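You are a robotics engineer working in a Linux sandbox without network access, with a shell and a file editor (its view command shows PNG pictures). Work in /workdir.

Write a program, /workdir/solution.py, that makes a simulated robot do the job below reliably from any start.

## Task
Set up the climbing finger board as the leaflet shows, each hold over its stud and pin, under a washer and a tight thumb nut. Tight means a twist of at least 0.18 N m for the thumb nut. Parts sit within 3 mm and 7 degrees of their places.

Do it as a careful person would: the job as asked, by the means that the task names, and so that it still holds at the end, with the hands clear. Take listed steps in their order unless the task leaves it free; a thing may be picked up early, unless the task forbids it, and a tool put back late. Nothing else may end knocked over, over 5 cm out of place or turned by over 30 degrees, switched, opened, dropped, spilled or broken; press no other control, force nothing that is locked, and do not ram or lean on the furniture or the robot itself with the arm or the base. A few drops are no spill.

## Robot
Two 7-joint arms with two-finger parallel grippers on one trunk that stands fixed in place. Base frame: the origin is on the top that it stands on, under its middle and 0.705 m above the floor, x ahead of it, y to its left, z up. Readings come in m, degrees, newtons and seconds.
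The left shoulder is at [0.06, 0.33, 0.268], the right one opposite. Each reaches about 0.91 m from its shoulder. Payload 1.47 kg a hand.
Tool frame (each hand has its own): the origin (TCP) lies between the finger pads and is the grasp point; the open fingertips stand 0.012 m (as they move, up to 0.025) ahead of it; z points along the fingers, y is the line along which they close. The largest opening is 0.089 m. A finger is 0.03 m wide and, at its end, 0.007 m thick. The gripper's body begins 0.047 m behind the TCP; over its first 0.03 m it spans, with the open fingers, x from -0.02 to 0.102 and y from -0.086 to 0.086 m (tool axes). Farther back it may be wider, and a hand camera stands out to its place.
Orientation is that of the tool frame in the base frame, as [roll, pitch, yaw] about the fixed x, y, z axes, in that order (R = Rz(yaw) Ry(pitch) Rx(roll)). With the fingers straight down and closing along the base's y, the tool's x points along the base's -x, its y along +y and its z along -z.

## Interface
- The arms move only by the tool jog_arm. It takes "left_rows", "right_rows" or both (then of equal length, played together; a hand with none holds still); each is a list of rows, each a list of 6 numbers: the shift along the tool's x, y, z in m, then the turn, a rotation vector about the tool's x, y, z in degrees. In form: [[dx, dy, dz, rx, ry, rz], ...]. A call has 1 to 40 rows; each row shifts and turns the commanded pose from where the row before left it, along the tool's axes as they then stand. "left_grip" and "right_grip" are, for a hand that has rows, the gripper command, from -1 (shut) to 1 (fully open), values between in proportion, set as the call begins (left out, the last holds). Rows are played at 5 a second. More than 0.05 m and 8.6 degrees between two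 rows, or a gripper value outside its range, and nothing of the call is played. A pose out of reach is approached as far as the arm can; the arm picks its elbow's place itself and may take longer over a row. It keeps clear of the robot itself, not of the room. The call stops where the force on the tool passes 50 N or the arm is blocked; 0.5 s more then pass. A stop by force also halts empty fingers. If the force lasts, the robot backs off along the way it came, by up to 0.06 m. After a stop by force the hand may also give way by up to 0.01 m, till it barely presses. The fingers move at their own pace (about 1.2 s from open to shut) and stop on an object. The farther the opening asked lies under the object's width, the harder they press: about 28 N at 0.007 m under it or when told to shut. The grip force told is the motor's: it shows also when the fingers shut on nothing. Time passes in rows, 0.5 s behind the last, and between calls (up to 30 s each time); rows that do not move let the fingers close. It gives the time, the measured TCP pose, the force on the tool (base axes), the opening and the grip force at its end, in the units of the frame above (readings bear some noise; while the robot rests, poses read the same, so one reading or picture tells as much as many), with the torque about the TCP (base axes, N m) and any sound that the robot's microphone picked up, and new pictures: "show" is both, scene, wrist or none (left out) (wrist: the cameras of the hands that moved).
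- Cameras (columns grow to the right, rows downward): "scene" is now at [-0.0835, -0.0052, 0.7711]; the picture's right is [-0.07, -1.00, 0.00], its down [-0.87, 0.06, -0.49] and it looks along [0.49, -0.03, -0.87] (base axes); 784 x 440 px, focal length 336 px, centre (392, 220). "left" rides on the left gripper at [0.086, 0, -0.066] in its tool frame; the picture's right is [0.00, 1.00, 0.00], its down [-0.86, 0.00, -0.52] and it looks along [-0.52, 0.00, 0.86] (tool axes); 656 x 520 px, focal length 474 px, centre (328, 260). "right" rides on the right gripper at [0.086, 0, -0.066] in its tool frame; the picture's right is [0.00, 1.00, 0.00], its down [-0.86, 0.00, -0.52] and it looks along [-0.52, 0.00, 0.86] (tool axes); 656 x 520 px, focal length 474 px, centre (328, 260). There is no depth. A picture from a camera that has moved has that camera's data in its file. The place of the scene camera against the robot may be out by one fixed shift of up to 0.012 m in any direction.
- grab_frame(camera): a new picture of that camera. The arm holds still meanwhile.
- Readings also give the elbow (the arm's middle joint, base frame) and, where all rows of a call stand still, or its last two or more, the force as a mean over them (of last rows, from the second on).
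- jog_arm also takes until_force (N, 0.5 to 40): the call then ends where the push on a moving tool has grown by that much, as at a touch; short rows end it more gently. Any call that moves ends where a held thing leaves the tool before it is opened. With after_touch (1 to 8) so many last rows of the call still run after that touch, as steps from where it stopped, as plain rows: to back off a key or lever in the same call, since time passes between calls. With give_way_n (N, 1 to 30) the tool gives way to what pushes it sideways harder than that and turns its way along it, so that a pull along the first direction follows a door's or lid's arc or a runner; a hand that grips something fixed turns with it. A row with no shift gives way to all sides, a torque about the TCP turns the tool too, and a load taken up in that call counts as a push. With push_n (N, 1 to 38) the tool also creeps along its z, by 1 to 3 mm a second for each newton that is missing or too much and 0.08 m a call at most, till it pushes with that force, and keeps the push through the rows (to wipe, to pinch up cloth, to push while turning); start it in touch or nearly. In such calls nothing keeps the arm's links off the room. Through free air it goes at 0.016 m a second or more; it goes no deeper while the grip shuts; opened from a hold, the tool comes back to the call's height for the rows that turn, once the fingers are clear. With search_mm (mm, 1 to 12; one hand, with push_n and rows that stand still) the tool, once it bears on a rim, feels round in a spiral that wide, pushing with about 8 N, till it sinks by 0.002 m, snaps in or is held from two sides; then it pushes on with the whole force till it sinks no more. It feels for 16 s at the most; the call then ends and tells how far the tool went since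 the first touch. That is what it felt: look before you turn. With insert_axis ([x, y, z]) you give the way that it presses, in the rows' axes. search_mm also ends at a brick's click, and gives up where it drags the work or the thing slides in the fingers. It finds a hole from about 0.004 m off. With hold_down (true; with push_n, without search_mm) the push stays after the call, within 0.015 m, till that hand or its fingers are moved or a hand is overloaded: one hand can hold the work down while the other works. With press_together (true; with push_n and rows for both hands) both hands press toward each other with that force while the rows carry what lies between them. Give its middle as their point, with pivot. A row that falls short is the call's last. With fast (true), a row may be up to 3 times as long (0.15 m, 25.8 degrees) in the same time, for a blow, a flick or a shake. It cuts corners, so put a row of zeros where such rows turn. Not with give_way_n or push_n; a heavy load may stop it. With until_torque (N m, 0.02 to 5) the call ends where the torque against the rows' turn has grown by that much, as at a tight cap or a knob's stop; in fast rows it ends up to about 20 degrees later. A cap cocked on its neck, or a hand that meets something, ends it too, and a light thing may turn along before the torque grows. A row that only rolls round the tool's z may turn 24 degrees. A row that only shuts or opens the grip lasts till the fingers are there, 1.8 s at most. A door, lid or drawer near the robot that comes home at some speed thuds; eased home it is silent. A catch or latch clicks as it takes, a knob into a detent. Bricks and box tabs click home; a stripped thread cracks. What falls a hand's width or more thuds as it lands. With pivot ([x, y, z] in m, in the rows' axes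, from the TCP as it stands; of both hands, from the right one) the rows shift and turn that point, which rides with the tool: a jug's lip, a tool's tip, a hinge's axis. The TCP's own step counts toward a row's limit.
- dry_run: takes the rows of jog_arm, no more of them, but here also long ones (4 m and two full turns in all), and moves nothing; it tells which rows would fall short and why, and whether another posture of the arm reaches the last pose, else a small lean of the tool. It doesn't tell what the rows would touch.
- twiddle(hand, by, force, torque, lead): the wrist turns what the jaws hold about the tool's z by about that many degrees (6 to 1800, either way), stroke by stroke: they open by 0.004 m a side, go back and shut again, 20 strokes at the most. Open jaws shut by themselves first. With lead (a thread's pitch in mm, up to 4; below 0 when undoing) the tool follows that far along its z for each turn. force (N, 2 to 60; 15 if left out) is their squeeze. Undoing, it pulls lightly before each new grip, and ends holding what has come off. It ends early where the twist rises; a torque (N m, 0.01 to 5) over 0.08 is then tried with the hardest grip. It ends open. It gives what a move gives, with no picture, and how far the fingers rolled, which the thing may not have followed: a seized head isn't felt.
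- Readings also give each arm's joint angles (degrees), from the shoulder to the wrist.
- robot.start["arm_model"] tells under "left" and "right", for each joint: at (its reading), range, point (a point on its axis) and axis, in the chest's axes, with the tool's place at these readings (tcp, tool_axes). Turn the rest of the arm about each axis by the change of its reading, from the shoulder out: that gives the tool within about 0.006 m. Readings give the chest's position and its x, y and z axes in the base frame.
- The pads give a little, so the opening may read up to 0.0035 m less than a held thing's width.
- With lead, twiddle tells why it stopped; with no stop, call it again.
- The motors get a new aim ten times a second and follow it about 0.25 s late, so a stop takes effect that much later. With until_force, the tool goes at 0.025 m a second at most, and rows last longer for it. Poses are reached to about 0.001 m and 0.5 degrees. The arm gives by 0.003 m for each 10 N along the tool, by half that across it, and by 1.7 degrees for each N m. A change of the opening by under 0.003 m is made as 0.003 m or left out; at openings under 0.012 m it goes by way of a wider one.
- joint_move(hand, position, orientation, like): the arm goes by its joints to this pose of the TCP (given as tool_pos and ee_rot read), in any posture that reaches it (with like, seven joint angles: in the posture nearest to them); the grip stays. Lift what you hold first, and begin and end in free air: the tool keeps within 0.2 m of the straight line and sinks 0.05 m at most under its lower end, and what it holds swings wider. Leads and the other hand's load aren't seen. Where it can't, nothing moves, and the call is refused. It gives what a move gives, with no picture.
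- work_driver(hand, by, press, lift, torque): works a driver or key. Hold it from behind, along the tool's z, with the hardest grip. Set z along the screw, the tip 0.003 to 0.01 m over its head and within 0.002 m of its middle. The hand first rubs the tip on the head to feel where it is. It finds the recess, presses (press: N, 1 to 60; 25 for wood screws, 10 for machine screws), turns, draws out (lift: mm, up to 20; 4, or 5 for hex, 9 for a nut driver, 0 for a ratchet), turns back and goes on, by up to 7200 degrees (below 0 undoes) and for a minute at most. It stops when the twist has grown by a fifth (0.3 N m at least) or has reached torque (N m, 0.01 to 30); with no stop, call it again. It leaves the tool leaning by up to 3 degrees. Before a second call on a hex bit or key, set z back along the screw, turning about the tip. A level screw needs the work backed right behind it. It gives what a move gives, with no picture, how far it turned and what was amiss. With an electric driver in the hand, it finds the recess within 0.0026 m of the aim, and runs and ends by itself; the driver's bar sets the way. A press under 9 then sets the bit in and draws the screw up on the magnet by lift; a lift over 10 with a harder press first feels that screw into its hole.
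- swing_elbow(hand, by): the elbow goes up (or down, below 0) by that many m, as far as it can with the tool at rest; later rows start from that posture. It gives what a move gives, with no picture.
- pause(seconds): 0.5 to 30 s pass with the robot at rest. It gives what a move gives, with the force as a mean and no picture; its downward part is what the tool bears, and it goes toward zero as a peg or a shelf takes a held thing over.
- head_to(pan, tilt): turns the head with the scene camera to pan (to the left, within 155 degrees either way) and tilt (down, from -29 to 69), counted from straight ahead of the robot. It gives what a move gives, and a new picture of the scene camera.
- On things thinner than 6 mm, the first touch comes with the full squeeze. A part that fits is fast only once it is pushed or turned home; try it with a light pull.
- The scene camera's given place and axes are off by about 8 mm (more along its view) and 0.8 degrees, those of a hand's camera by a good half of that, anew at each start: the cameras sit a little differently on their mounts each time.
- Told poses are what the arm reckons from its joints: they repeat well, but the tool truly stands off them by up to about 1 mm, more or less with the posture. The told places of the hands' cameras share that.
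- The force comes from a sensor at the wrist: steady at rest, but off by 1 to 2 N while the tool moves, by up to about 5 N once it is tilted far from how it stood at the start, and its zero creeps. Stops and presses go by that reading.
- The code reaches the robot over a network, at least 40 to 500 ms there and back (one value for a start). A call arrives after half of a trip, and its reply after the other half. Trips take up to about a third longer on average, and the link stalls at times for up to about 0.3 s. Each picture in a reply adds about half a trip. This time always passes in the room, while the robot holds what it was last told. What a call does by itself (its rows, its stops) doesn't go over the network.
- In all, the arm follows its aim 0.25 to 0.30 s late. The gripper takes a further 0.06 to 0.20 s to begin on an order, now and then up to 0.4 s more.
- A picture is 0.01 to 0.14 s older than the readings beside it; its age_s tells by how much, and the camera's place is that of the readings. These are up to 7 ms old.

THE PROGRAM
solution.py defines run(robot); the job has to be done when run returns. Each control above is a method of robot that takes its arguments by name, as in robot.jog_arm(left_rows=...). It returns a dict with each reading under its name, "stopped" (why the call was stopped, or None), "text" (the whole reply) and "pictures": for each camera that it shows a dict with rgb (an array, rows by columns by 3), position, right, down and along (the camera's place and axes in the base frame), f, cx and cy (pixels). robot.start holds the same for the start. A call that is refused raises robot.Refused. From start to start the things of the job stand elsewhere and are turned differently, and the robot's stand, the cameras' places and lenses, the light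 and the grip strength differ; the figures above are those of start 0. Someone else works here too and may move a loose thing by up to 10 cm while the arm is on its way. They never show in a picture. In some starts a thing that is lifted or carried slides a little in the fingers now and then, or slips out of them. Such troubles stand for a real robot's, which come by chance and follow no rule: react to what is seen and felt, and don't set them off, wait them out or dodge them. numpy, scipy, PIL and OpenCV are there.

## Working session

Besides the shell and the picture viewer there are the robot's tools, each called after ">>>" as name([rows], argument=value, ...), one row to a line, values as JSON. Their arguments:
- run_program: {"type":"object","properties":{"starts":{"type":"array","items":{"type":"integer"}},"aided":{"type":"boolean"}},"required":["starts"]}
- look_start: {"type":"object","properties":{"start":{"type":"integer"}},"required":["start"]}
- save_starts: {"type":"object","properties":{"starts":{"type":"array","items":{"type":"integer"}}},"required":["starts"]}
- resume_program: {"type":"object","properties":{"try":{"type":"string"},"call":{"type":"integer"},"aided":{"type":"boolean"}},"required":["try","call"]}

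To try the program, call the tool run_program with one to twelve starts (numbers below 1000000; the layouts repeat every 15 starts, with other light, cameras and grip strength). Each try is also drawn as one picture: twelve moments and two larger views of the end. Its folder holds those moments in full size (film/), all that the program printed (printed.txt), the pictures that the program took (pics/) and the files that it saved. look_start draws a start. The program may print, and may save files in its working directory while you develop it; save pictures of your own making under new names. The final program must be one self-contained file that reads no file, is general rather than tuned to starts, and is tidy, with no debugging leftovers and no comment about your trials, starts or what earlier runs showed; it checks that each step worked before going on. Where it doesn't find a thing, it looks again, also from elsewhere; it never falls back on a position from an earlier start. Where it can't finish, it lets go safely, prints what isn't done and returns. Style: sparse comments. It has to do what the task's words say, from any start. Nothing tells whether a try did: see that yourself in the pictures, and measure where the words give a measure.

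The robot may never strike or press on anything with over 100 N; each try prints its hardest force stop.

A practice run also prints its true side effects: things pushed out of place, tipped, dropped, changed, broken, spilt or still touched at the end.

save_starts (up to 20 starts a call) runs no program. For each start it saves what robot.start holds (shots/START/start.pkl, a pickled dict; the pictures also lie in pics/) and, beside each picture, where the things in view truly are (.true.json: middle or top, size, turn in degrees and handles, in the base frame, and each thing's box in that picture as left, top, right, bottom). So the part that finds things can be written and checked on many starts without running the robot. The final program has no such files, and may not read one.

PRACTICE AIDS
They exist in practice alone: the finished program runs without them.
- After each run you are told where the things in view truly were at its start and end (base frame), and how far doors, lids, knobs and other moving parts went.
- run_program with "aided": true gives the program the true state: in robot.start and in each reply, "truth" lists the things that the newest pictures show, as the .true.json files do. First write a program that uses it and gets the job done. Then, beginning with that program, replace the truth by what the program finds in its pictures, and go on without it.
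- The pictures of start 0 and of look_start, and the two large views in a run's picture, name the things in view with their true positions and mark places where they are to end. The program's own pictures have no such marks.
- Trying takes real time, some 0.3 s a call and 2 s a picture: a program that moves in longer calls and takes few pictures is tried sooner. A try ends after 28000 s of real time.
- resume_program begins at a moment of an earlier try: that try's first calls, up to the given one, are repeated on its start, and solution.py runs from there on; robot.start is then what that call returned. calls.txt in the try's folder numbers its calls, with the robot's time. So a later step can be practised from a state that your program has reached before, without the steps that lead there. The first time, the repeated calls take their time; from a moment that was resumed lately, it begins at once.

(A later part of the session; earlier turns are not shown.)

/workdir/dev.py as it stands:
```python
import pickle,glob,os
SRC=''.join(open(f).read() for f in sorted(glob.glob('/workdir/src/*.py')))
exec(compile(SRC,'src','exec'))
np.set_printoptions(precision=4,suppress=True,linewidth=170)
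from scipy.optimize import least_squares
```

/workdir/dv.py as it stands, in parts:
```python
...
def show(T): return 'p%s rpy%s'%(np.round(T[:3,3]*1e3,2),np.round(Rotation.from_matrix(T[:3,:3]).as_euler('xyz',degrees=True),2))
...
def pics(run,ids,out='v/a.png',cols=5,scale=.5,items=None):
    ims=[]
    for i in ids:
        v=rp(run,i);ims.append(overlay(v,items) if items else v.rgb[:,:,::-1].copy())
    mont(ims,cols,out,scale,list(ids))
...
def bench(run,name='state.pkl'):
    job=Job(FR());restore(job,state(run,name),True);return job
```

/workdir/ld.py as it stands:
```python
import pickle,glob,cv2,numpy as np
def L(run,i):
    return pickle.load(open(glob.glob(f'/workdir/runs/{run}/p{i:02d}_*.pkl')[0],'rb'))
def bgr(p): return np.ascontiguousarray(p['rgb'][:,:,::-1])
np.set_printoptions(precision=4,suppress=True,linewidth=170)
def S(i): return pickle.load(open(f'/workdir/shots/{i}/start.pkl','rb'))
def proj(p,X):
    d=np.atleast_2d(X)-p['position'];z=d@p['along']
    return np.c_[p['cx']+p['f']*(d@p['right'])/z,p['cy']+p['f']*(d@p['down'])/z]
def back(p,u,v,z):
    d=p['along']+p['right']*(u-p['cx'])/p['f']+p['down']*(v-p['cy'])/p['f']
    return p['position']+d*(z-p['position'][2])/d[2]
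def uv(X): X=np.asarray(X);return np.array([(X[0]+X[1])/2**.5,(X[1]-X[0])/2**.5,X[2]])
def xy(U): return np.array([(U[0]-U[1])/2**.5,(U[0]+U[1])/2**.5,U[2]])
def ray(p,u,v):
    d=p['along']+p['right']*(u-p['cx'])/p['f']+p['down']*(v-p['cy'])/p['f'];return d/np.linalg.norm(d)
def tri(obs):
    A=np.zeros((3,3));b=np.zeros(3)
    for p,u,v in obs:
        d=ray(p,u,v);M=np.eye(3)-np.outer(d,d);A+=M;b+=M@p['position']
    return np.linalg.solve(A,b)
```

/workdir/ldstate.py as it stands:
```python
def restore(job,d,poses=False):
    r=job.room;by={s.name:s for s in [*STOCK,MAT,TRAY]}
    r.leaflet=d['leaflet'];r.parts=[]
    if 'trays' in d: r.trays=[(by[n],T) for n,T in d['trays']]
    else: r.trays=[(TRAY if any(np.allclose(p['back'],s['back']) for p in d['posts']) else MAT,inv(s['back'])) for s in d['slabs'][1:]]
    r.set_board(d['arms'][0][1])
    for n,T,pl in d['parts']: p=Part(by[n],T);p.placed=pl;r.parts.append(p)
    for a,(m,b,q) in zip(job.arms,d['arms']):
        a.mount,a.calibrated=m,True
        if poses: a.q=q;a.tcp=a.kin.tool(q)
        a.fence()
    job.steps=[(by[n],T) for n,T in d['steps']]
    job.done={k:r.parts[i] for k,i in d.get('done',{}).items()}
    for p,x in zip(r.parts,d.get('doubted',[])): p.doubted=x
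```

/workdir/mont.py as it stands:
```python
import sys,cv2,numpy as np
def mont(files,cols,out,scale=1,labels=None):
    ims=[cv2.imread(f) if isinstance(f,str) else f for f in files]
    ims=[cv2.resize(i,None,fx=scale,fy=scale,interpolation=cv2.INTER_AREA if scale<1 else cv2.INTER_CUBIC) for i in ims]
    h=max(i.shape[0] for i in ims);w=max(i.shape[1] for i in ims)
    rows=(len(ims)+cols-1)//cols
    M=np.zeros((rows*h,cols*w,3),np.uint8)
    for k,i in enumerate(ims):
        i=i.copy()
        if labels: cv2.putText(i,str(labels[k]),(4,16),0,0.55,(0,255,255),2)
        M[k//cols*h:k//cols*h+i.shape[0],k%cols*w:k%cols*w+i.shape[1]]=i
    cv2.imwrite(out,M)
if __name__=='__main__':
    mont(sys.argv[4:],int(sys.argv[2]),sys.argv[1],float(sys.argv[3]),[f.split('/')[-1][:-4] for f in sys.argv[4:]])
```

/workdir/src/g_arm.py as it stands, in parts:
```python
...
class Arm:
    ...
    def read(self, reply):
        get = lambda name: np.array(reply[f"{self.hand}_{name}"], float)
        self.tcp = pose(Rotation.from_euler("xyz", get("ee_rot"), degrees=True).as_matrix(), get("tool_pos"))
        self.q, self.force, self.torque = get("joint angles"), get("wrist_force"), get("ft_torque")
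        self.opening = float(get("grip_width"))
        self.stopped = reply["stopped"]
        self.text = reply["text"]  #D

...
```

>>> run_program(starts=[54,42,43,44,48,51,53,55,56,60,61,67])

```text
start 54: the program ran to its end; ended at 1622 s after 635 calls; force stops 0; side effects: none; picture: runs/027_start54/film.png
truly, at the start (base frame, m): red climbing hold middle [0.231, -0.107, 0.02], turned -141.0 degrees; thick washer middle [0.683, 0.148, 0.018], turned 45.0 degrees; blue climbing hold middle [0.272, -0.298, 0.02], turned 118.0 degrees; thick washer middle [0.724, 0.19, 0.018], turned 45.0 degrees; yellow climbing hold middle [0.166, -0.187, 0.02], turned 45.0 degrees; thick washer middle [0.765, 0.231, 0.018], turned 45.0 degrees; green climbing hold middle [0.307, -0.194, 0.02], turned 62.0 degrees; thick washer middle [0.806, 0.272, 0.018], turned 45.0 degrees; dark finger rung middle [0.131, -0.136, 0.019], turned -136.0 degrees; pale finger rung middle [0.092, -0.071, 0.016], turned 45.0 degrees; climbing peg middle [0.568, 0.388, 0.044], turned -76.0 degrees; climbing peg middle [0.463, 0.284, 0.035], turned 0.0 degrees; climbing peg middle [0.632, 0.3, 0.044], turned -107.0 degrees; thumb nut middle [0.771, 0.367, 0.013], turned 119.0 degrees; thumb nut middle [0.516, 0.346, 0.017], turned 166.0 degrees; thumb nut middle [0.619, 0.436, 0.017], turned 57.0 degrees
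truly, at the end (base frame, m): red climbing hold middle [0.293, 0.056, 0.037], turned 44.0 degrees; thick washer middle [0.3, 0.05, 0.05], turned 36.0 degrees; blue climbing hold middle [0.451, 0.206, 0.037], turned 135.0 degrees; thick washer middle [0.455, 0.211, 0.05], turned 27.0 degrees; yellow climbing hold middle [0.381, -0.021, 0.037], turned -46.0 degrees; thick washer middle [0.375, -0.027, 0.05], turned 47.0 degrees; green climbing hold middle [0.532, 0.133, 0.037], turned -135.0 degrees; thick washer middle [0.529, 0.137, 0.05], turned 38.0 degrees; dark finger rung middle [0.359, 0.149, 0.036], turned -135.0 degrees; pale finger rung middle [0.396, 0.112, 0.033], turned 45.0 degrees; climbing peg middle [0.438, 0.069, 0.041], turned -67.0 degrees; climbing peg middle [0.442, 0.008, 0.041], turned -154.0 degrees; climbing peg middle [0.499, 0.064, 0.041], turned -106.0 degrees; thumb nut middle [0.529, 0.136, 0.06], turned 85.0 degrees; thumb nut middle [0.299, 0.05, 0.06], turned 92.0 degrees; thumb nut middle [0.455, 0.211, 0.06], turned 54.0 degrees
truly, parts that move: coffee mill crank turns from 0 (shut) to 360 (open) degrees: 0 at the start, 0 to 0 on the way, 0 at the end; coffee mill drawer slides from 0 (shut) to 75 (open) mm: 0 at the start, 0 to 0 on the way, 0 at the end

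start 42: the program ran to its end; ended at 1783 s after 674 calls; force stops 0; side effects: none; picture: runs/027_start42/film.png
truly, at the start (base frame, m): red climbing hold middle [0.253, -0.106, 0.02], turned 53.0 degrees; blue climbing hold middle [0.427, -0.171, 0.017], turned -122.0 degrees; yellow climbing hold middle [0.166, -0.187, 0.02], turned 45.0 degrees; dark finger rung middle [0.085, -0.13, 0.019], turned 98.0 degrees; climbing peg middle [0.605, 0.483, 0.044], turned -110.0 degrees; climbing peg middle [0.759, 0.308, 0.044], turned -107.0 degrees; coffee dripper middle [0.616, 0.767, 0.159], turned -55.0 degrees; coffee carafe middle [0.618, 0.764, 0.058], turned -55.0 degrees; coffee pad middle [0.654, 0.654, 0.018], turned 135.0 degrees; coffee pad middle [0.654, 0.654, 0.006], turned 135.0 degrees; coffee mill crank middle [0.846, 0.691, 0.198], turned to 0.0 degrees (shut 0.0, open 360.0); coffee mill middle [0.799, 0.643, 0.083], turned 45.0 degrees
truly, at the end (base frame, m): red climbing hold middle [0.293, 0.056, 0.037], turned 45.0 degrees; blue climbing hold middle [0.451, 0.206, 0.037], turned 135.0 degrees; thick washer middle [0.455, 0.211, 0.05], turned 43.0 degrees; yellow climbing hold middle [0.382, -0.021, 0.037], turned -45.0 degrees; green climbing hold middle [0.533, 0.132, 0.037], turned -135.0 degrees; thick washer middle [0.529, 0.136, 0.05], turned 44.0 degrees; dark finger rung middle [0.359, 0.148, 0.036], turned -135.0 degrees; pale finger rung middle [0.396, 0.111, 0.033], turned 45.0 degrees; climbing peg middle [0.438, 0.069, 0.041], turned -115.0 degrees; climbing peg middle [0.442, 0.008, 0.041], turned -118.0 degrees; climbing peg middle [0.499, 0.065, 0.041], turned -108.0 degrees; thumb nut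 middle [0.455, 0.211, 0.06], turned 85.0 degrees; thumb nut middle [0.376, -0.027, 0.06], turned -156.0 degrees; thumb nut middle [0.529, 0.136, 0.06], turned -4.0 degrees; thumb nut middle [0.3, 0.049, 0.06], turned 25.0 degrees; coffee dripper middle [0.616, 0.767, 0.159], turned -55.0 degrees
truly, parts that move: coffee mill crank turns from 0 (shut) to 360 (open) degrees: 0 at the start, 0 to 0 on the way, 0 at the end; coffee mill drawer slides from 0 (shut) to 75 (open) mm: 0 at the start, 0 to 0 on the way, 0 at the end

start 43: the program ran to its end; ended at 1677 s after 659 calls; force stops 0; side effects: none; picture: runs/027_start43/film.png
truly, at the start (base frame, m): red climbing hold middle [0.253, -0.106, 0.02], turned 53.0 degrees; thick washer middle [0.683, 0.148, 0.018], turned 45.0 degrees; blue climbing hold middle [0.3, -0.251, 0.02], turned -27.0 degrees; thick washer middle [0.724, 0.19, 0.018], turned 45.0 degrees; yellow climbing hold middle [0.166, -0.187, 0.02], turned 45.0 degrees; thick washer middle [0.765, 0.231, 0.018], turned 45.0 degrees; thick washer middle [0.806, 0.272, 0.018], turned 45.0 degrees; dark finger rung middle [0.175, -0.069, 0.019], turned 45.0 degrees; pale finger rung middle [0.092, -0.071, 0.016], turned 45.0 degrees; climbing peg middle [0.728, 0.11, 0.035], turned -104.0 degrees; climbing peg middle [0.615, 0.219, 0.044], turned 123.0 degrees; climbing peg middle [0.805, 0.38, 0.012], turned -44.0 degrees; thumb nut middle [0.505, 0.402, 0.01], turned -80.0 degrees; thumb nut middle [0.573, 0.257, 0.017], turned -89.0 degrees; thumb nut middle [0.703, 0.253, 0.017], turned 130.0 degrees; thumb nut middle [0.631, 0.489, 0.017], turned 175.0 degrees
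truly, at the end (base frame, m): red climbing hold middle [0.292, 0.057, 0.037], turned 45.0 degrees; blue climbing hold middle [0.45, 0.207, 0.037], turned 135.0 degrees; thick washer middle [0.455, 0.212, 0.05], turned 48.0 degrees; yellow climbing hold middle [0.38, -0.02, 0.037], turned -46.0 degrees; green climbing hold middle [0.532, 0.134, 0.037], turned -135.0 degrees; thick washer middle [0.529, 0.137, 0.05], turned 55.0 degrees; dark finger rung middle [0.359, 0.149, 0.036], turned 45.0 degrees; pale finger rung middle [0.396, 0.112, 0.033], turned 45.0 degrees; climbing peg middle [0.441, 0.009, 0.041], turned -105.0 degrees; climbing peg middle [0.437, 0.07, 0.041], turned 123.0 degrees; climbing peg middle [0.498, 0.065, 0.041], turned -86.0 degrees; thumb nut middle [0.299, 0.051, 0.06], turned -94.0 degrees; thumb nut middle [0.455, 0.212, 0.06], turned -89.0 degrees; thumb nut middle [0.529, 0.137, 0.06], turned 113.0 degrees; thumb nut middle [0.375, -0.026, 0.06], turned 153.0 degrees; coffee dripper middle [0.616, 0.767, 0.159], turned -55.0 degrees
truly, parts that move: coffee mill crank turns from 0 (shut) to 360 (open) degrees: 0 at the start, 0 to 0 on the way, 0 at the end; coffee mill drawer slides from 0 (shut) to 75 (open) mm: 0 at the start, 0 to 0 on the way, 0 at the end

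start 44: the program ran to its end; ended at 1947 s after 695 calls; force stops 0; side effects: none; picture: runs/027_start44/film.png
truly, at the start (base frame, m): red climbing hold middle [0.25, -0.065, 0.02], turned -23.0 degrees; thick washer middle [0.683, 0.148, 0.018], turned 45.0 degrees; blue climbing hold middle [0.274, -0.301, 0.02], turned 24.0 degrees; thick washer middle [0.724, 0.19, 0.018], turned 45.0 degrees; yellow climbing hold middle [0.166, -0.187, 0.02], turned 45.0 degrees; thick washer middle [0.765, 0.231, 0.018], turned 45.0 degrees; green climbing hold middle [0.356, -0.201, 0.02], turned -131.0 degrees; thick washer middle [0.806, 0.272, 0.018], turned 45.0 degrees; dark finger rung middle [0.077, -0.156, 0.019], turned -124.0 degrees; pale finger rung middle [0.092, -0.071, 0.016], turned 45.0 degrees; climbing peg middle [0.79, 0.16, 0.035], turned 56.0 degrees; climbing peg middle [0.795, 0.322, 0.044], turned 114.0 degrees; climbing peg middle [0.532, 0.252, 0.044], turned -47.0 degrees; thumb nut middle [0.728, 0.375, 0.017], turned -148.0 degrees; thumb nut middle [0.492, 0.314, 0.017], turned -26.0 degrees; thumb nut middle [0.538, 0.344, 0.017], turned 59.0 degrees
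truly, at the end (base frame, m): red climbing hold middle [0.292, 0.059, 0.037], turned 44.0 degrees; thick washer middle [0.298, 0.052, 0.05], turned 43.0 degrees; blue climbing hold middle [0.45, 0.208, 0.037], turned 134.0 degrees; thick washer middle [0.455, 0.213, 0.05], turned 39.0 degrees; yellow climbing hold middle [0.38, -0.019, 0.037], turned -46.0 degrees; thick washer middle [0.374, -0.025, 0.05], turned 56.0 degrees; green climbing hold middle [0.532, 0.135, 0.037], turned -136.0 degrees; thick washer middle [0.528, 0.138, 0.05], turned 62.0 degrees; dark finger rung middle [0.359, 0.151, 0.036], turned -135.0 degrees; pale finger rung middle [0.396, 0.114, 0.033], turned -136.0 degrees; climbing peg middle [0.498, 0.066, 0.041], turned 55.0 degrees; climbing peg middle [0.441, 0.01, 0.041], turned 107.0 degrees; climbing peg middle [0.437, 0.071, 0.041], turned -78.0 degrees; thumb nut middle [0.528, 0.138, 0.06], turned -155.0 degrees; thumb nut middle [0.299, 0.052, 0.06], turned -30.0 degrees; thumb nut middle [0.455, 0.213, 0.06], turned 56.0 degrees

start 48: the program ran to its end; ended at 1745 s after 706 calls; force stops 0; side effects: none; picture: runs/027_start48/film.png
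truly, at the start (base frame, m): red climbing hold middle [0.253, -0.106, 0.02], turned 53.0 degrees; thick washer middle [0.683, 0.148, 0.018], turned 45.0 degrees; thick washer middle [0.724, 0.19, 0.018], turned 45.0 degrees; yellow climbing hold middle [0.166, -0.187, 0.02], turned 45.0 degrees; thick washer middle [0.765, 0.231, 0.018], turned 45.0 degrees; green climbing hold middle [0.413, -0.196, 0.019], turned 8.0 degrees; thick washer middle [0.806, 0.272, 0.018], turned 45.0 degrees; dark finger rung middle [0.175, -0.069, 0.019], turned 45.0 degrees; pale finger rung middle [0.092, -0.071, 0.016], turned 45.0 degrees; climbing peg middle [0.509, 0.297, 0.044], turned 129.0 degrees; climbing peg middle [0.786, 0.321, 0.044], turned 144.0 degrees; climbing peg middle [0.657, 0.346, 0.044], turned -132.0 degrees; thumb nut middle [0.658, 0.108, 0.01], turned -78.0 degrees; thumb nut middle [0.63, 0.187, 0.017], turned 108.0 degrees; thumb nut middle [0.583, 0.247, 0.017], turned 169.0 degrees; thumb nut middle [0.563, 0.348, 0.017], turned 41.0 degrees
truly, at the end (base frame, m): red climbing hold middle [0.293, 0.058, 0.037], turned 44.0 degrees; blue climbing hold middle [0.451, 0.207, 0.037], turned 134.0 degrees; thick washer middle [0.455, 0.212, 0.05], turned 33.0 degrees; yellow climbing hold middle [0.381, -0.02, 0.037], turned -45.0 degrees; green climbing hold middle [0.532, 0.134, 0.037], turned -136.0 degrees; thick washer middle [0.529, 0.137, 0.05], turned 40.0 degrees; dark finger rung middle [0.359, 0.15, 0.036], turned -135.0 degrees; pale finger rung middle [0.396, 0.113, 0.033], turned 44.0 degrees; climbing peg middle [0.438, 0.071, 0.041], turned 119.0 degrees; climbing peg middle [0.498, 0.066, 0.041], turned 161.0 degrees; climbing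 peg middle [0.441, 0.01, 0.041], turned -130.0 degrees; thumb nut middle [0.529, 0.137, 0.06], turned -95.0 degrees; thumb nut middle [0.375, -0.026, 0.06], turned 86.0 degrees; thumb nut middle [0.455, 0.212, 0.06], turned 151.0 degrees; thumb nut middle [0.299, 0.052, 0.06], turned 26.0 degrees; coffee dripper middle [0.616, 0.767, 0.159], turned -55.0 degrees
truly, parts that move: coffee mill crank turns from 0 (shut) to 360 (open) degrees: 0 at the start, 0 to 0 on the way, 0 at the end; coffee mill drawer slides from 0 (shut) to 75 (open) mm: 0 at the start, 0 to 0 on the way, 0 at the end

start 51: the program ran to its end; ended at 1820 s after 692 calls; force stops 0; side effects: none; picture: runs/027_start51/film.png
truly, at the start (base frame, m): red climbing hold middle [0.212, -0.029, 0.02], turned 150.0 degrees; thick washer middle [0.683, 0.148, 0.018], turned 45.0 degrees; blue climbing hold middle [0.333, -0.246, 0.02], turned 114.0 degrees; thick washer middle [0.724, 0.19, 0.018], turned 45.0 degrees; thick washer middle [0.765, 0.231, 0.018], turned 45.0 degrees; green climbing hold middle [0.413, -0.191, 0.019], turned -149.0 degrees; thick washer middle [0.806, 0.272, 0.018], turned 45.0 degrees; dark finger rung middle [0.122, -0.132, 0.019], turned 62.0 degrees; pale finger rung middle [0.092, -0.071, 0.016], turned 45.0 degrees; climbing peg middle [0.585, 0.327, 0.044], turned -147.0 degrees; climbing peg middle [0.783, 0.308, 0.044], turned 168.0 degrees; climbing peg middle [0.641, 0.446, 0.044], turned 75.0 degrees; thumb nut middle [0.611, 0.266, 0.017], turned 11.0 degrees; thumb nut middle [0.559, 0.238, 0.017], turned -33.0 degrees; thumb nut middle [0.791, 0.183, 0.013], turned -125.0 degrees; thumb nut middle [0.712, 0.346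, 0.017], turned -175.0 degrees
truly, at the end (base frame, m): red climbing hold middle [0.294, 0.056, 0.037], turned 44.0 degrees; blue climbing hold middle [0.451, 0.206, 0.037], turned 135.0 degrees; thick washer middle [0.456, 0.211, 0.05], turned 55.0 degrees; yellow climbing hold middle [0.381, -0.021, 0.037], turned -45.0 degrees; green climbing hold middle [0.534, 0.133, 0.037], turned -135.0 degrees; thick washer middle [0.529, 0.136, 0.05], turned 17.0 degrees; dark finger rung middle [0.36, 0.149, 0.036], turned 45.0 degrees; pale finger rung middle [0.396, 0.112, 0.033], turned -135.0 degrees; climbing peg middle [0.439, 0.069, 0.041], turned -141.0 degrees; climbing peg middle [0.5, 0.064, 0.041], turned 155.0 degrees; climbing peg middle [0.443, 0.008, 0.041], turned 84.0 degrees; thumb nut middle [0.456, 0.211, 0.06], turned -4.0 degrees; thumb nut middle [0.3, 0.05, 0.06], turned -35.0 degrees; thumb nut middle [0.53, 0.137, 0.06], turned 177.0 degrees; thumb nut middle [0.376, -0.027, 0.06], turned 175.0 degrees; coffee dripper middle [0.616, 0.767, 0.159], turned -55.0 degrees
truly, parts that move: coffee mill crank turns from 0 (shut) to 360 (open) degrees: 0 at the start, 0 to 0 on the way, 0 at the end; coffee mill drawer slides from 0 (shut) to 75 (open) mm: 0 at the start, 0 to 0 on the way, 0 at the end

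start 53: the program ran to its end; ended at 1891 s after 632 calls; force stops 0; side effects: none; picture: runs/027_start53/film.png
truly, at the start (base frame, m): red climbing hold middle [0.253, -0.106, 0.02], turned 53.0 degrees; thick washer middle [0.683, 0.148, 0.018], turned 45.0 degrees; blue climbing hold middle [0.228, -0.236, 0.02], turned -56.0 degrees; thick washer middle [0.724, 0.19, 0.018], turned 45.0 degrees; yellow climbing hold middle [0.166, -0.187, 0.02], turned 45.0 degrees; thick washer middle [0.765, 0.231, 0.018], turned 45.0 degrees; thick washer middle [0.806, 0.272, 0.018], turned 45.0 degrees; dark finger rung middle [0.175, -0.069, 0.019], turned 45.0 degrees; pale finger rung middle [0.081, -0.136, 0.016], turned 171.0 degrees; climbing peg middle [0.753, 0.432, 0.012], turned -44.0 degrees; climbing peg middle [0.652, 0.335, 0.044], turned 17.0 degrees; climbing peg middle [0.599, 0.155, 0.034], turned -60.0 degrees; thumb nut middle [0.615, 0.492, 0.017], turned -116.0 degrees; thumb nut middle [0.71, 0.097, 0.01], turned -33.0 degrees; thumb nut middle [0.625, 0.291, 0.017], turned -75.0 degrees; thumb nut middle [0.581, 0.444, 0.017], turned 7.0 degrees
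truly, at the end (base frame, m): red climbing hold middle [0.293, 0.055, 0.037], turned 45.0 degrees; blue climbing hold middle [0.45, 0.205, 0.037], turned 135.0 degrees; thick washer middle [0.455, 0.211, 0.05], turned 49.0 degrees; yellow climbing hold middle [0.382, -0.022, 0.037], turned -45.0 degrees; thick washer middle [0.376, -0.027, 0.05], turned 52.0 degrees; green climbing hold middle [0.533, 0.133, 0.037], turned -135.0 degrees; thick washer middle [0.529, 0.136, 0.05], turned 49.0 degrees; dark finger rung middle [0.36, 0.148, 0.036], turned 45.0 degrees; pale finger rung middle [0.396, 0.111, 0.033], turned 45.0 degrees; climbing peg middle [0.499, 0.065, 0.041], turned -64.0 degrees; climbing peg middle [0.438, 0.069, 0.041], turned 20.0 degrees; climbing peg middle [0.443, 0.008, 0.041], turned -96.0 degrees; thumb nut middle [0.376, -0.027, 0.06], turned -125.0 degrees; thumb nut middle [0.529, 0.136, 0.06], turned -33.0 degrees; thumb nut middle [0.455, 0.211, 0.06], turned -95.0 degrees; thumb nut middle [0.3, 0.049, 0.06], turned -7.0 degrees
truly, parts that move: coffee mill drawer slides from 0 (shut) to 75 (open) mm: 0 at the start, 0 to 0 on the way, 0 at the end; coffee mill crank turns from 0 (shut) to 360 (open) degrees: 0 at the start, 0 to 0 on the way, 0 at the end

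start 55: the program ran to its end; ended at 1646 s after 661 calls; force stops 0; side effects: none; picture: runs/027_start55/film.png
truly, at the start (base frame, m): red climbing hold middle [0.231, -0.04, 0.02], turned -55.0 degrees; blue climbing hold middle [0.035, -0.171, 0.017], turned 149.0 degrees; yellow climbing hold middle [0.166, -0.187, 0.02], turned 45.0 degrees; green climbing hold middle [0.373, -0.2, 0.02], turned -152.0 degrees; dark finger rung middle [0.27, -0.249, 0.019], turned -30.0 degrees; pale finger rung middle [0.182, -0.278, 0.016], turned -128.0 degrees; climbing peg middle [0.634, 0.387, 0.044], turned -85.0 degrees; climbing peg middle [0.573, 0.389, 0.044], turned 41.0 degrees; climbing peg middle [0.766, 0.355, 0.044], turned 144.0 degrees; thumb nut middle [0.637, 0.471, 0.017], turned 25.0 degrees; thumb nut middle [0.612, 0.257, 0.017], turned 153.0 degrees; thumb nut middle [0.502, 0.304, 0.017], turned 69.0 degrees; thumb nut middle [0.701, 0.287, 0.017], turned 12.0 degrees; coffee dripper middle [0.616, 0.767, 0.159], turned -55.0 degrees; coffee carafe middle [0.618, 0.764, 0.058], turned -55.0 degrees; coffee pad middle [0.654, 0.654, 0.018], turned 135.0 degrees
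truly, at the end (base frame, m): red climbing hold middle [0.293, 0.054, 0.037], turned 45.0 degrees; thick washer middle [0.299, 0.048, 0.05], turned 57.0 degrees; blue climbing hold middle [0.449, 0.205, 0.037], turned 135.0 degrees; thick washer middle [0.454, 0.21, 0.05], turned 58.0 degrees; yellow climbing hold middle [0.381, -0.023, 0.037], turned -45.0 degrees; thick washer middle [0.375, -0.028, 0.05], turned 47.0 degrees; green climbing hold middle [0.532, 0.133, 0.037], turned -135.0 degrees; thick washer middle [0.528, 0.136, 0.05], turned 56.0 degrees; dark finger rung middle [0.358, 0.147, 0.036], turned -135.0 degrees; pale finger rung middle [0.395, 0.11, 0.033], turned 45.0 degrees; climbing peg middle [0.442, 0.008, 0.041], turned -88.0 degrees; climbing peg middle [0.438, 0.068, 0.041], turned 14.0 degrees; climbing peg middle [0.498, 0.064, 0.041], turned 151.0 degrees; thumb nut middle [0.376, -0.028, 0.06], turned 29.0 degrees; thumb nut middle [0.454, 0.21, 0.06], turned 147.0 degrees; thumb nut middle [0.299, 0.048, 0.06], turned 59.0 degrees

start 56: the program ran to its end; ended at 1815 s after 709 calls; force stops 0; side effects: none; picture: runs/027_start56/film.png
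truly, at the start (base frame, m): red climbing hold middle [0.235, -0.106, 0.02], turned 103.0 degrees; thick washer middle [0.683, 0.148, 0.018], turned 45.0 degrees; blue climbing hold middle [0.268, -0.311, 0.02], turned 97.0 degrees; thick washer middle [0.724, 0.19, 0.018], turned 45.0 degrees; thick washer middle [0.765, 0.231, 0.018], turned 45.0 degrees; thick washer middle [0.806, 0.272, 0.018], turned 45.0 degrees; dark finger rung middle [0.126, -0.045, 0.019], turned 146.0 degrees; pale finger rung middle [0.074, -0.143, 0.016], turned -109.0 degrees; climbing peg middle [0.578, 0.455, 0.044], turned -28.0 degrees; climbing peg middle [0.632, 0.365, 0.044], turned -104.0 degrees; climbing peg middle [0.505, 0.281, 0.044], turned 4.0 degrees; thumb nut middle [0.682, 0.302, 0.017], turned 93.0 degrees; thumb nut middle [0.631, 0.156, 0.017], turned 128.0 degrees; thumb nut middle [0.711, 0.364, 0.017], turned -18.0 degrees; thumb nut middle [0.824, 0.196, 0.008], turned 94.0 degrees; finger board leaflet middle [0.239, 0.27, 0.133], turned 45.0 degrees
truly, at the end (base frame, m): red climbing hold middle [0.292, 0.054, 0.037], turned 46.0 degrees; thick washer middle [0.299, 0.047, 0.05], turned 34.0 degrees; blue climbing hold middle [0.448, 0.205, 0.037], turned 135.0 degrees; thick washer middle [0.453, 0.21, 0.05], turned 51.0 degrees; yellow climbing hold middle [0.382, -0.023, 0.037], turned -45.0 degrees; thick washer middle [0.375, -0.029, 0.05], turned 17.0 degrees; green climbing hold middle [0.531, 0.133, 0.037], turned -135.0 degrees; thick washer middle [0.528, 0.136, 0.05], turned 37.0 degrees; dark finger rung middle [0.358, 0.147, 0.036], turned -135.0 degrees; pale finger rung middle [0.395, 0.11, 0.033], turned -135.0 degrees; climbing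 peg middle [0.442, 0.008, 0.041], turned -14.0 degrees; climbing peg middle [0.498, 0.064, 0.041], turned -104.0 degrees; climbing peg middle [0.437, 0.068, 0.041], turned 6.0 degrees; thumb nut middle [0.453, 0.21, 0.06], turned 68.0 degrees; thumb nut middle [0.299, 0.048, 0.06], turned 115.0 degrees; thumb nut middle [0.375, -0.029, 0.06], turned -31.0 degrees
truly, parts that move: coffee mill drawer slides from 0 (shut) to 75 (open) mm: 0 at the start, 0 to 0 on the way, 0 at the end; coffee mill crank turns from 0 (shut) to 360 (open) degrees: 0 at the start, 0 to 0 on the way, 0 at the end

start 60: the program ran to its end; ended at 1751 s after 693 calls; force stops 0; side effects: none; picture: runs/027_start60/film.png
truly, at the start (base frame, m): red climbing hold middle [0.221, -0.08, 0.02], turned 178.0 degrees; thick washer middle [0.683, 0.148, 0.018], turned 45.0 degrees; thick washer middle [0.724, 0.19, 0.018], turned 45.0 degrees; thick washer middle [0.765, 0.231, 0.018], turned 45.0 degrees; thick washer middle [0.806, 0.272, 0.018], turned 45.0 degrees; dark finger rung middle [0.096, -0.132, 0.019], turned 45.0 degrees; pale finger rung middle [0.062, -0.091, 0.016], turned 46.0 degrees; climbing peg middle [0.562, 0.38, 0.044], turned -5.0 degrees; climbing peg middle [0.44, 0.291, 0.013], turned -49.0 degrees; climbing peg middle [0.588, 0.21, 0.044], turned 156.0 degrees; thumb nut middle [0.626, 0.443, 0.017], turned -30.0 degrees; thumb nut middle [0.581, 0.479, 0.01], turned -57.0 degrees; thumb nut middle [0.859, 0.284, 0.011], turned -118.0 degrees; thumb nut middle [0.647, 0.227, 0.017], turned -175.0 degrees; finger board leaflet middle [0.239, 0.27, 0.133], turned 45.0 degrees; finger board middle [0.416, 0.093, 0.033],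 turned 45.0 degrees
truly, at the end (base frame, m): red climbing hold middle [0.292, 0.057, 0.037], turned 45.0 degrees; thick washer middle [0.298, 0.05, 0.05], turned 59.0 degrees; blue climbing hold middle [0.449, 0.207, 0.037], turned 134.0 degrees; thick washer middle [0.454, 0.211, 0.05], turned 40.0 degrees; yellow climbing hold middle [0.38, -0.022, 0.037], turned -45.0 degrees; thick washer middle [0.374, -0.026, 0.05], turned 46.0 degrees; green climbing hold middle [0.532, 0.132, 0.037], turned -135.0 degrees; thick washer middle [0.528, 0.136, 0.05], turned 29.0 degrees; dark finger rung middle [0.358, 0.149, 0.036], turned 45.0 degrees; pale finger rung middle [0.395, 0.111, 0.033], turned 45.0 degrees; climbing peg middle [0.437, 0.069, 0.041], turned 3.0 degrees; climbing peg middle [0.497, 0.064, 0.041], turned 178.0 degrees; climbing peg middle [0.44, 0.008, 0.041], turned 161.0 degrees; thumb nut middle [0.454, 0.211, 0.06], turned -37.0 degrees; thumb nut middle [0.298, 0.05, 0.06], turned -69.0 degrees; thumb nut middle [0.528, 0.136, 0.06], turned -115.0 degrees
truly, parts that move: coffee mill drawer slides from 0 (shut) to 75 (open) mm: 0 at the start, 0 to 0 on the way, 0 at the end; coffee mill crank turns from 0 (shut) to 360 (open) degrees: 0 at the start, 0 to 0 on the way, 0 at the end

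start 61: the program ran to its end; ended at 1915 s after 858 calls; force stops 0; side effects: none; picture: runs/027_start61/film.png
truly, at the start (base frame, m): red climbing hold middle [0.253, -0.106, 0.02], turned 53.0 degrees; thick washer middle [0.683, 0.148, 0.018], turned 45.0 degrees; thick washer middle [0.724, 0.19, 0.018], turned 45.0 degrees; yellow climbing hold middle [0.166, -0.187, 0.02], turned 45.0 degrees; thick washer middle [0.765, 0.231, 0.018], turned 45.0 degrees; green climbing hold middle [0.352, -0.242, 0.02], turned 53.0 degrees; thick washer middle [0.806, 0.272, 0.018], turned 45.0 degrees; dark finger rung middle [0.175, -0.069, 0.019], turned 45.0 degrees; pale finger rung middle [0.129, -0.015, 0.016], turned 70.0 degrees; climbing peg middle [0.58, 0.279, 0.044], turned -154.0 degrees; climbing peg middle [0.696, 0.491, 0.012], turned -44.0 degrees; climbing peg middle [0.764, 0.288, 0.044], turned -80.0 degrees; thumb nut middle [0.659, 0.313, 0.017], turned -41.0 degrees; thumb nut middle [0.513, 0.337, 0.017], turned 165.0 degrees; thumb nut middle [0.672, 0.236, 0.017], turned 160.0 degrees; thumb nut middle [0.726, 0.374, 0.017], turned -4.0 degrees
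truly, at the end (base frame, m): red climbing hold middle [0.294, 0.054, 0.037], turned 45.0 degrees; thick washer middle [0.3, 0.048, 0.05], turned 34.0 degrees; blue climbing hold middle [0.45, 0.206, 0.037], turned 135.0 degrees; thick washer middle [0.454, 0.21, 0.05], turned 54.0 degrees; yellow climbing hold middle [0.383, -0.022, 0.037], turned -45.0 degrees; thick washer middle [0.377, -0.029, 0.05], turned 56.0 degrees; green climbing hold middle [0.532, 0.133, 0.037], turned -135.0 degrees; thick washer middle [0.529, 0.137, 0.05], turned -4.0 degrees; dark finger rung middle [0.359, 0.147, 0.036], turned 45.0 degrees; pale finger rung middle [0.396, 0.11, 0.033], turned 45.0 degrees; climbing peg middle [0.438, 0.069, 0.041], turned 177.0 degrees; climbing peg middle [0.499, 0.065, 0.041], turned -41.0 degrees; climbing peg middle [0.443, 0.008, 0.041], turned -81.0 degrees; thumb nut middle [0.454, 0.211, 0.06], turned -63.0 degrees; thumb nut middle [0.3, 0.048, 0.06], turned 148.0 degrees; thumb nut middle [0.377, -0.028, 0.06], turned 146.0 degrees
truly, parts that move: coffee mill drawer slides from 0 (shut) to 75 (open) mm: 0 at the start, 0 to 0 on the way, 0 at the end; coffee mill crank turns from 0 (shut) to 360 (open) degrees: 0 at the start, 0 to 0 on the way, 0 at the end

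start 67: the program ran to its end; ended at 785 s after 496 calls; force stops 0; side effects: none; picture: runs/027_start67/film.png
truly, at the start (base frame, m): red climbing hold middle [0.279, -0.082, 0.02], turned 113.0 degrees; thick washer middle [0.683, 0.148, 0.018], turned 45.0 degrees; blue climbing hold middle [0.281, -0.265, 0.02], turned -63.0 degrees; thick washer middle [0.724, 0.19, 0.018], turned 45.0 degrees; yellow climbing hold middle [0.166, -0.187, 0.02], turned 45.0 degrees; thick washer middle [0.765, 0.231, 0.018], turned 45.0 degrees; green climbing hold middle [0.389, -0.211, 0.02], turned -170.0 degrees; thick washer middle [0.806, 0.272, 0.018], turned 45.0 degrees; dark finger rung middle [0.062, -0.186, 0.017], turned 66.0 degrees; pale finger rung middle [0.145, -0.069, 0.016], turned -125.0 degrees; climbing peg middle [0.574, 0.518, 0.012], turned 47.0 degrees; climbing peg middle [0.593, 0.398, 0.044], turned 30.0 degrees; climbing peg middle [0.589, 0.313, 0.044], turned 112.0 degrees; thumb nut middle [0.822, 0.214, 0.013], turned 68.0 degrees; thumb nut middle [0.488, 0.331, 0.017], turned 17.0 degrees; thumb nut middle [0.719, 0.419, 0.013], turned 62.0 degrees
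truly, at the end (base frame, m): red climbing hold middle [0.294, 0.056, 0.037], turned 45.0 degrees; blue climbing hold middle [0.451, 0.206, 0.037], turned 135.0 degrees; yellow climbing hold middle [0.384, -0.022, 0.037], turned -45.0 degrees; green climbing hold middle [0.534, 0.134, 0.037], turned -135.0 degrees; dark finger rung middle [0.36, 0.149, 0.036], turned -135.0 degrees; pale finger rung middle [0.397, 0.112, 0.033], turned -135.0 degrees; climbing peg middle [0.574, 0.518, 0.012], turned 47.0 degrees; climbing peg middle [0.593, 0.398, 0.044], turned 30.0 degrees; climbing peg middle [0.589, 0.313, 0.044], turned 112.0 degrees; thumb nut middle [0.822, 0.214, 0.013], turned 68.0 degrees; thumb nut middle [0.488, 0.331, 0.017], turned 17.0 degrees; thumb nut middle [0.719, 0.419, 0.013], turned 62.0 degrees; thumb nut middle [0.648, 0.118, 0.01], turned 146.0 degrees; coffee dripper middle [0.616, 0.767, 0.159], turned -55.0 degrees; finger board leaflet middle [0.239, 0.27, 0.133], turned 45.0 degrees; coffee pad middle [0.654, 0.654, 0.018], turned 135.0 degrees
Stopped: a washer is nowhere to be seen. Not done: washer, washer, washer, washer, thumb nut, thumb nut, thumb nut, thumb nut, peg, peg, peg.
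```

```bash
cd /workdir; grep -E "TROUBLE|SLIP|RECOVER|leant|Lost|shaken" runs/027*/log.txt | sed -E 's/^runs\///; s/\/log.txt:/ /' | cut -c1-170; grep -v -E "hemmed|swing_elbow|TOUCH" runs/027_start67/log.txt | sed -n 1,14p | cut -c1-170; cat > w1.py <<'EOF'
exec(open('dv.py').read())
job=bench('027_start67','state0.pkl');room=job.room
print([(s.name,show(T)) for s,T in room.trays])
for p in room.parts: print(p.shape.name,show(p.pose))
pics('027_start67',range(19,39),'v/a.png',5,.5)
EOF
python w1.py
```

```text
027_start44 [513 p105 t1462 c90] TROUBLE twiddle was refused: -2171.0 is not a number from -1800 to 1800
027_start48 [94 p30 t151 c40] SLIP jog_arm stopped in row 4 (right hand): the held thing left the tool; the commanded pose is now the measured one 0.0144 p[175.8 -69.5 12
027_start48 [94 p30 t151 c40] TROUBLE the dark rung slipped out of the fingers
027_start48 [130 p40 t219 c53] TROUBLE the right arm fell short: None
027_start48 [192 p55 t326 c66] SLIP jog_arm stopped in row 9 (right hand): the held thing left the tool; the commanded pose is now the measured one 0.0357 p[281.5 -260.1 
027_start48 [192 p55 t326 c66] TROUBLE the blue hold slipped out of the fingers
027_start48 [207 p60 t348 c67] TROUBLE the right arm fell short: None
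027_start48 [220 p65 t366 c69] TROUBLE the right arm fell short: None
027_start51 [115 p35 t215 c48] TROUBLE the pale rung is not where it was
027_start51 [377 p83 t642 c74] TROUBLE the fingers missed the washer
027_start55 [91 p30 t151 c46] TROUBLE the dark rung is not where it was
027_start56 [96 p30 t172 c44] SLIP joint_move stopped (right hand): the held thing left the tool; the commanded pose is now the measured one 0.014 p[278.8 24.6 154.7] r[-
027_start56 [96 p30 t172 c44] TROUBLE the dark rung slipped out of the fingers
027_start60 [644 p125 t1681 c87] TROUBLE the peg is not where it was
027_start61 [194 p50 t330 c63] SLIP joint_move stopped (right hand): the held thing left the tool; the commanded pose is now the measured one 0.0447 p[187.2 -181.7 139.8]
027_start61 [194 p50 t330 c63] TROUBLE the yellow hold slipped out of the fingers
027_start61 [365 p82 t559 c79] TROUBLE the washer is not where it was
027_start61 [387 p87 t587 c83] TROUBLE the fingers missed the washer
027_start61 [416 p92 t623 c87] TROUBLE the fingers missed the washer
027_start61 [448 p97 t662 c92] TROUBLE the fingers missed the washer
027_start61 [478 p102 t698 c96] TROUBLE the fingers missed the washer
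027_start61 [504 p107 t736 c102] TROUBLE the washer is not where it was
027_start61 [536 p112 t781 c108] TROUBLE the fingers missed the washer
027_start67 [495 p117 t780 c105] TROUBLE a washer is nowhere to be seen
027_start67 <run_path>.Lost: a washer is nowhere to be seen
[93 p31 t164 c44] look_around [0.62 0.34 0.  ] 3 [] 10
[109 p34 t183 c46] look_around [0.76 0.2  0.  ] 3 [] 10
[109 p34 t183 c47] look_around [ 0.73  0.45 -0.  ] 0 [] 10
[153 p37 t231 c50] look_around [ 0.5   0.46 -0.  ] 3 [] 10
[160 p40 t241 c51] look_around [0.65 0.09 0.  ] 3 [] 10
[160 p40 t241 c52] look_around [0.88 0.31 0.  ] 0 [] 10
[166 p43 t251 c54] look_around [0.62 0.34 0.  ] 3 [] 10
[172 p46 t262 c56] look_around [0.76 0.2  0.  ] 3 [] 10
[172 p46 t262 c57] look_around [ 0.73  0.45 -0.  ] 0 [] 10
[179 p49 t275 c60] look_around [ 0.5   0.46 -0.  ] 3 [] 10
[185 p52 t286 c61] look_around [0.65 0.09 0.  ] 3 [] 10
[185 p52 t286 c61] look_around [0.88 0.31 0.  ] 0 [] 10
[191 p55 t295 c63] look_around [0.62 0.34 0.  ] 3 [] 10
[197 p58 t305 c65] look_around [0.76 0.2  0.  ] 3 [] 10
[('mat', 'p[ 210.32 -147.69    0.07] rpy[ 0.01 -0.01 45.02]'), ('mat', 'p[428.97 180.35   0.06] rpy[   0.      0.   -134.87]')]
dark rung p[  63.06 -184.8     7.4 ] rpy[-1.83 -8.78 65.54]
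pale rung p[145.11 -68.71   8.59] rpy[-0.   -0.   55.06]
red hold p[287.69 -78.71   8.59] rpy[  -0.      0.   -157.34]
blue hold p[ 274.61 -268.19    8.55] rpy[ 0.   -0.   26.74]
yellow hold p[ 171.77 -193.06    8.57] rpy[  0.    -0.   134.95]
green hold p[ 387.71 -206.18    8.57] rpy[ -0.    -0.   -79.79]
thumb nut p[650.67 118.42   1.74] rpy[  7.84   9.91 -88.07]
thumb nut p[819.52 217.1    8.02] rpy[-11.04 -49.63 150.01]
thumb nut p[718.25 415.19   7.61] rpy[-17.11  47.45  22.58]
peg p[603.6  494.56  12.38] rpy[  87.61   77.24 -134.93]
```

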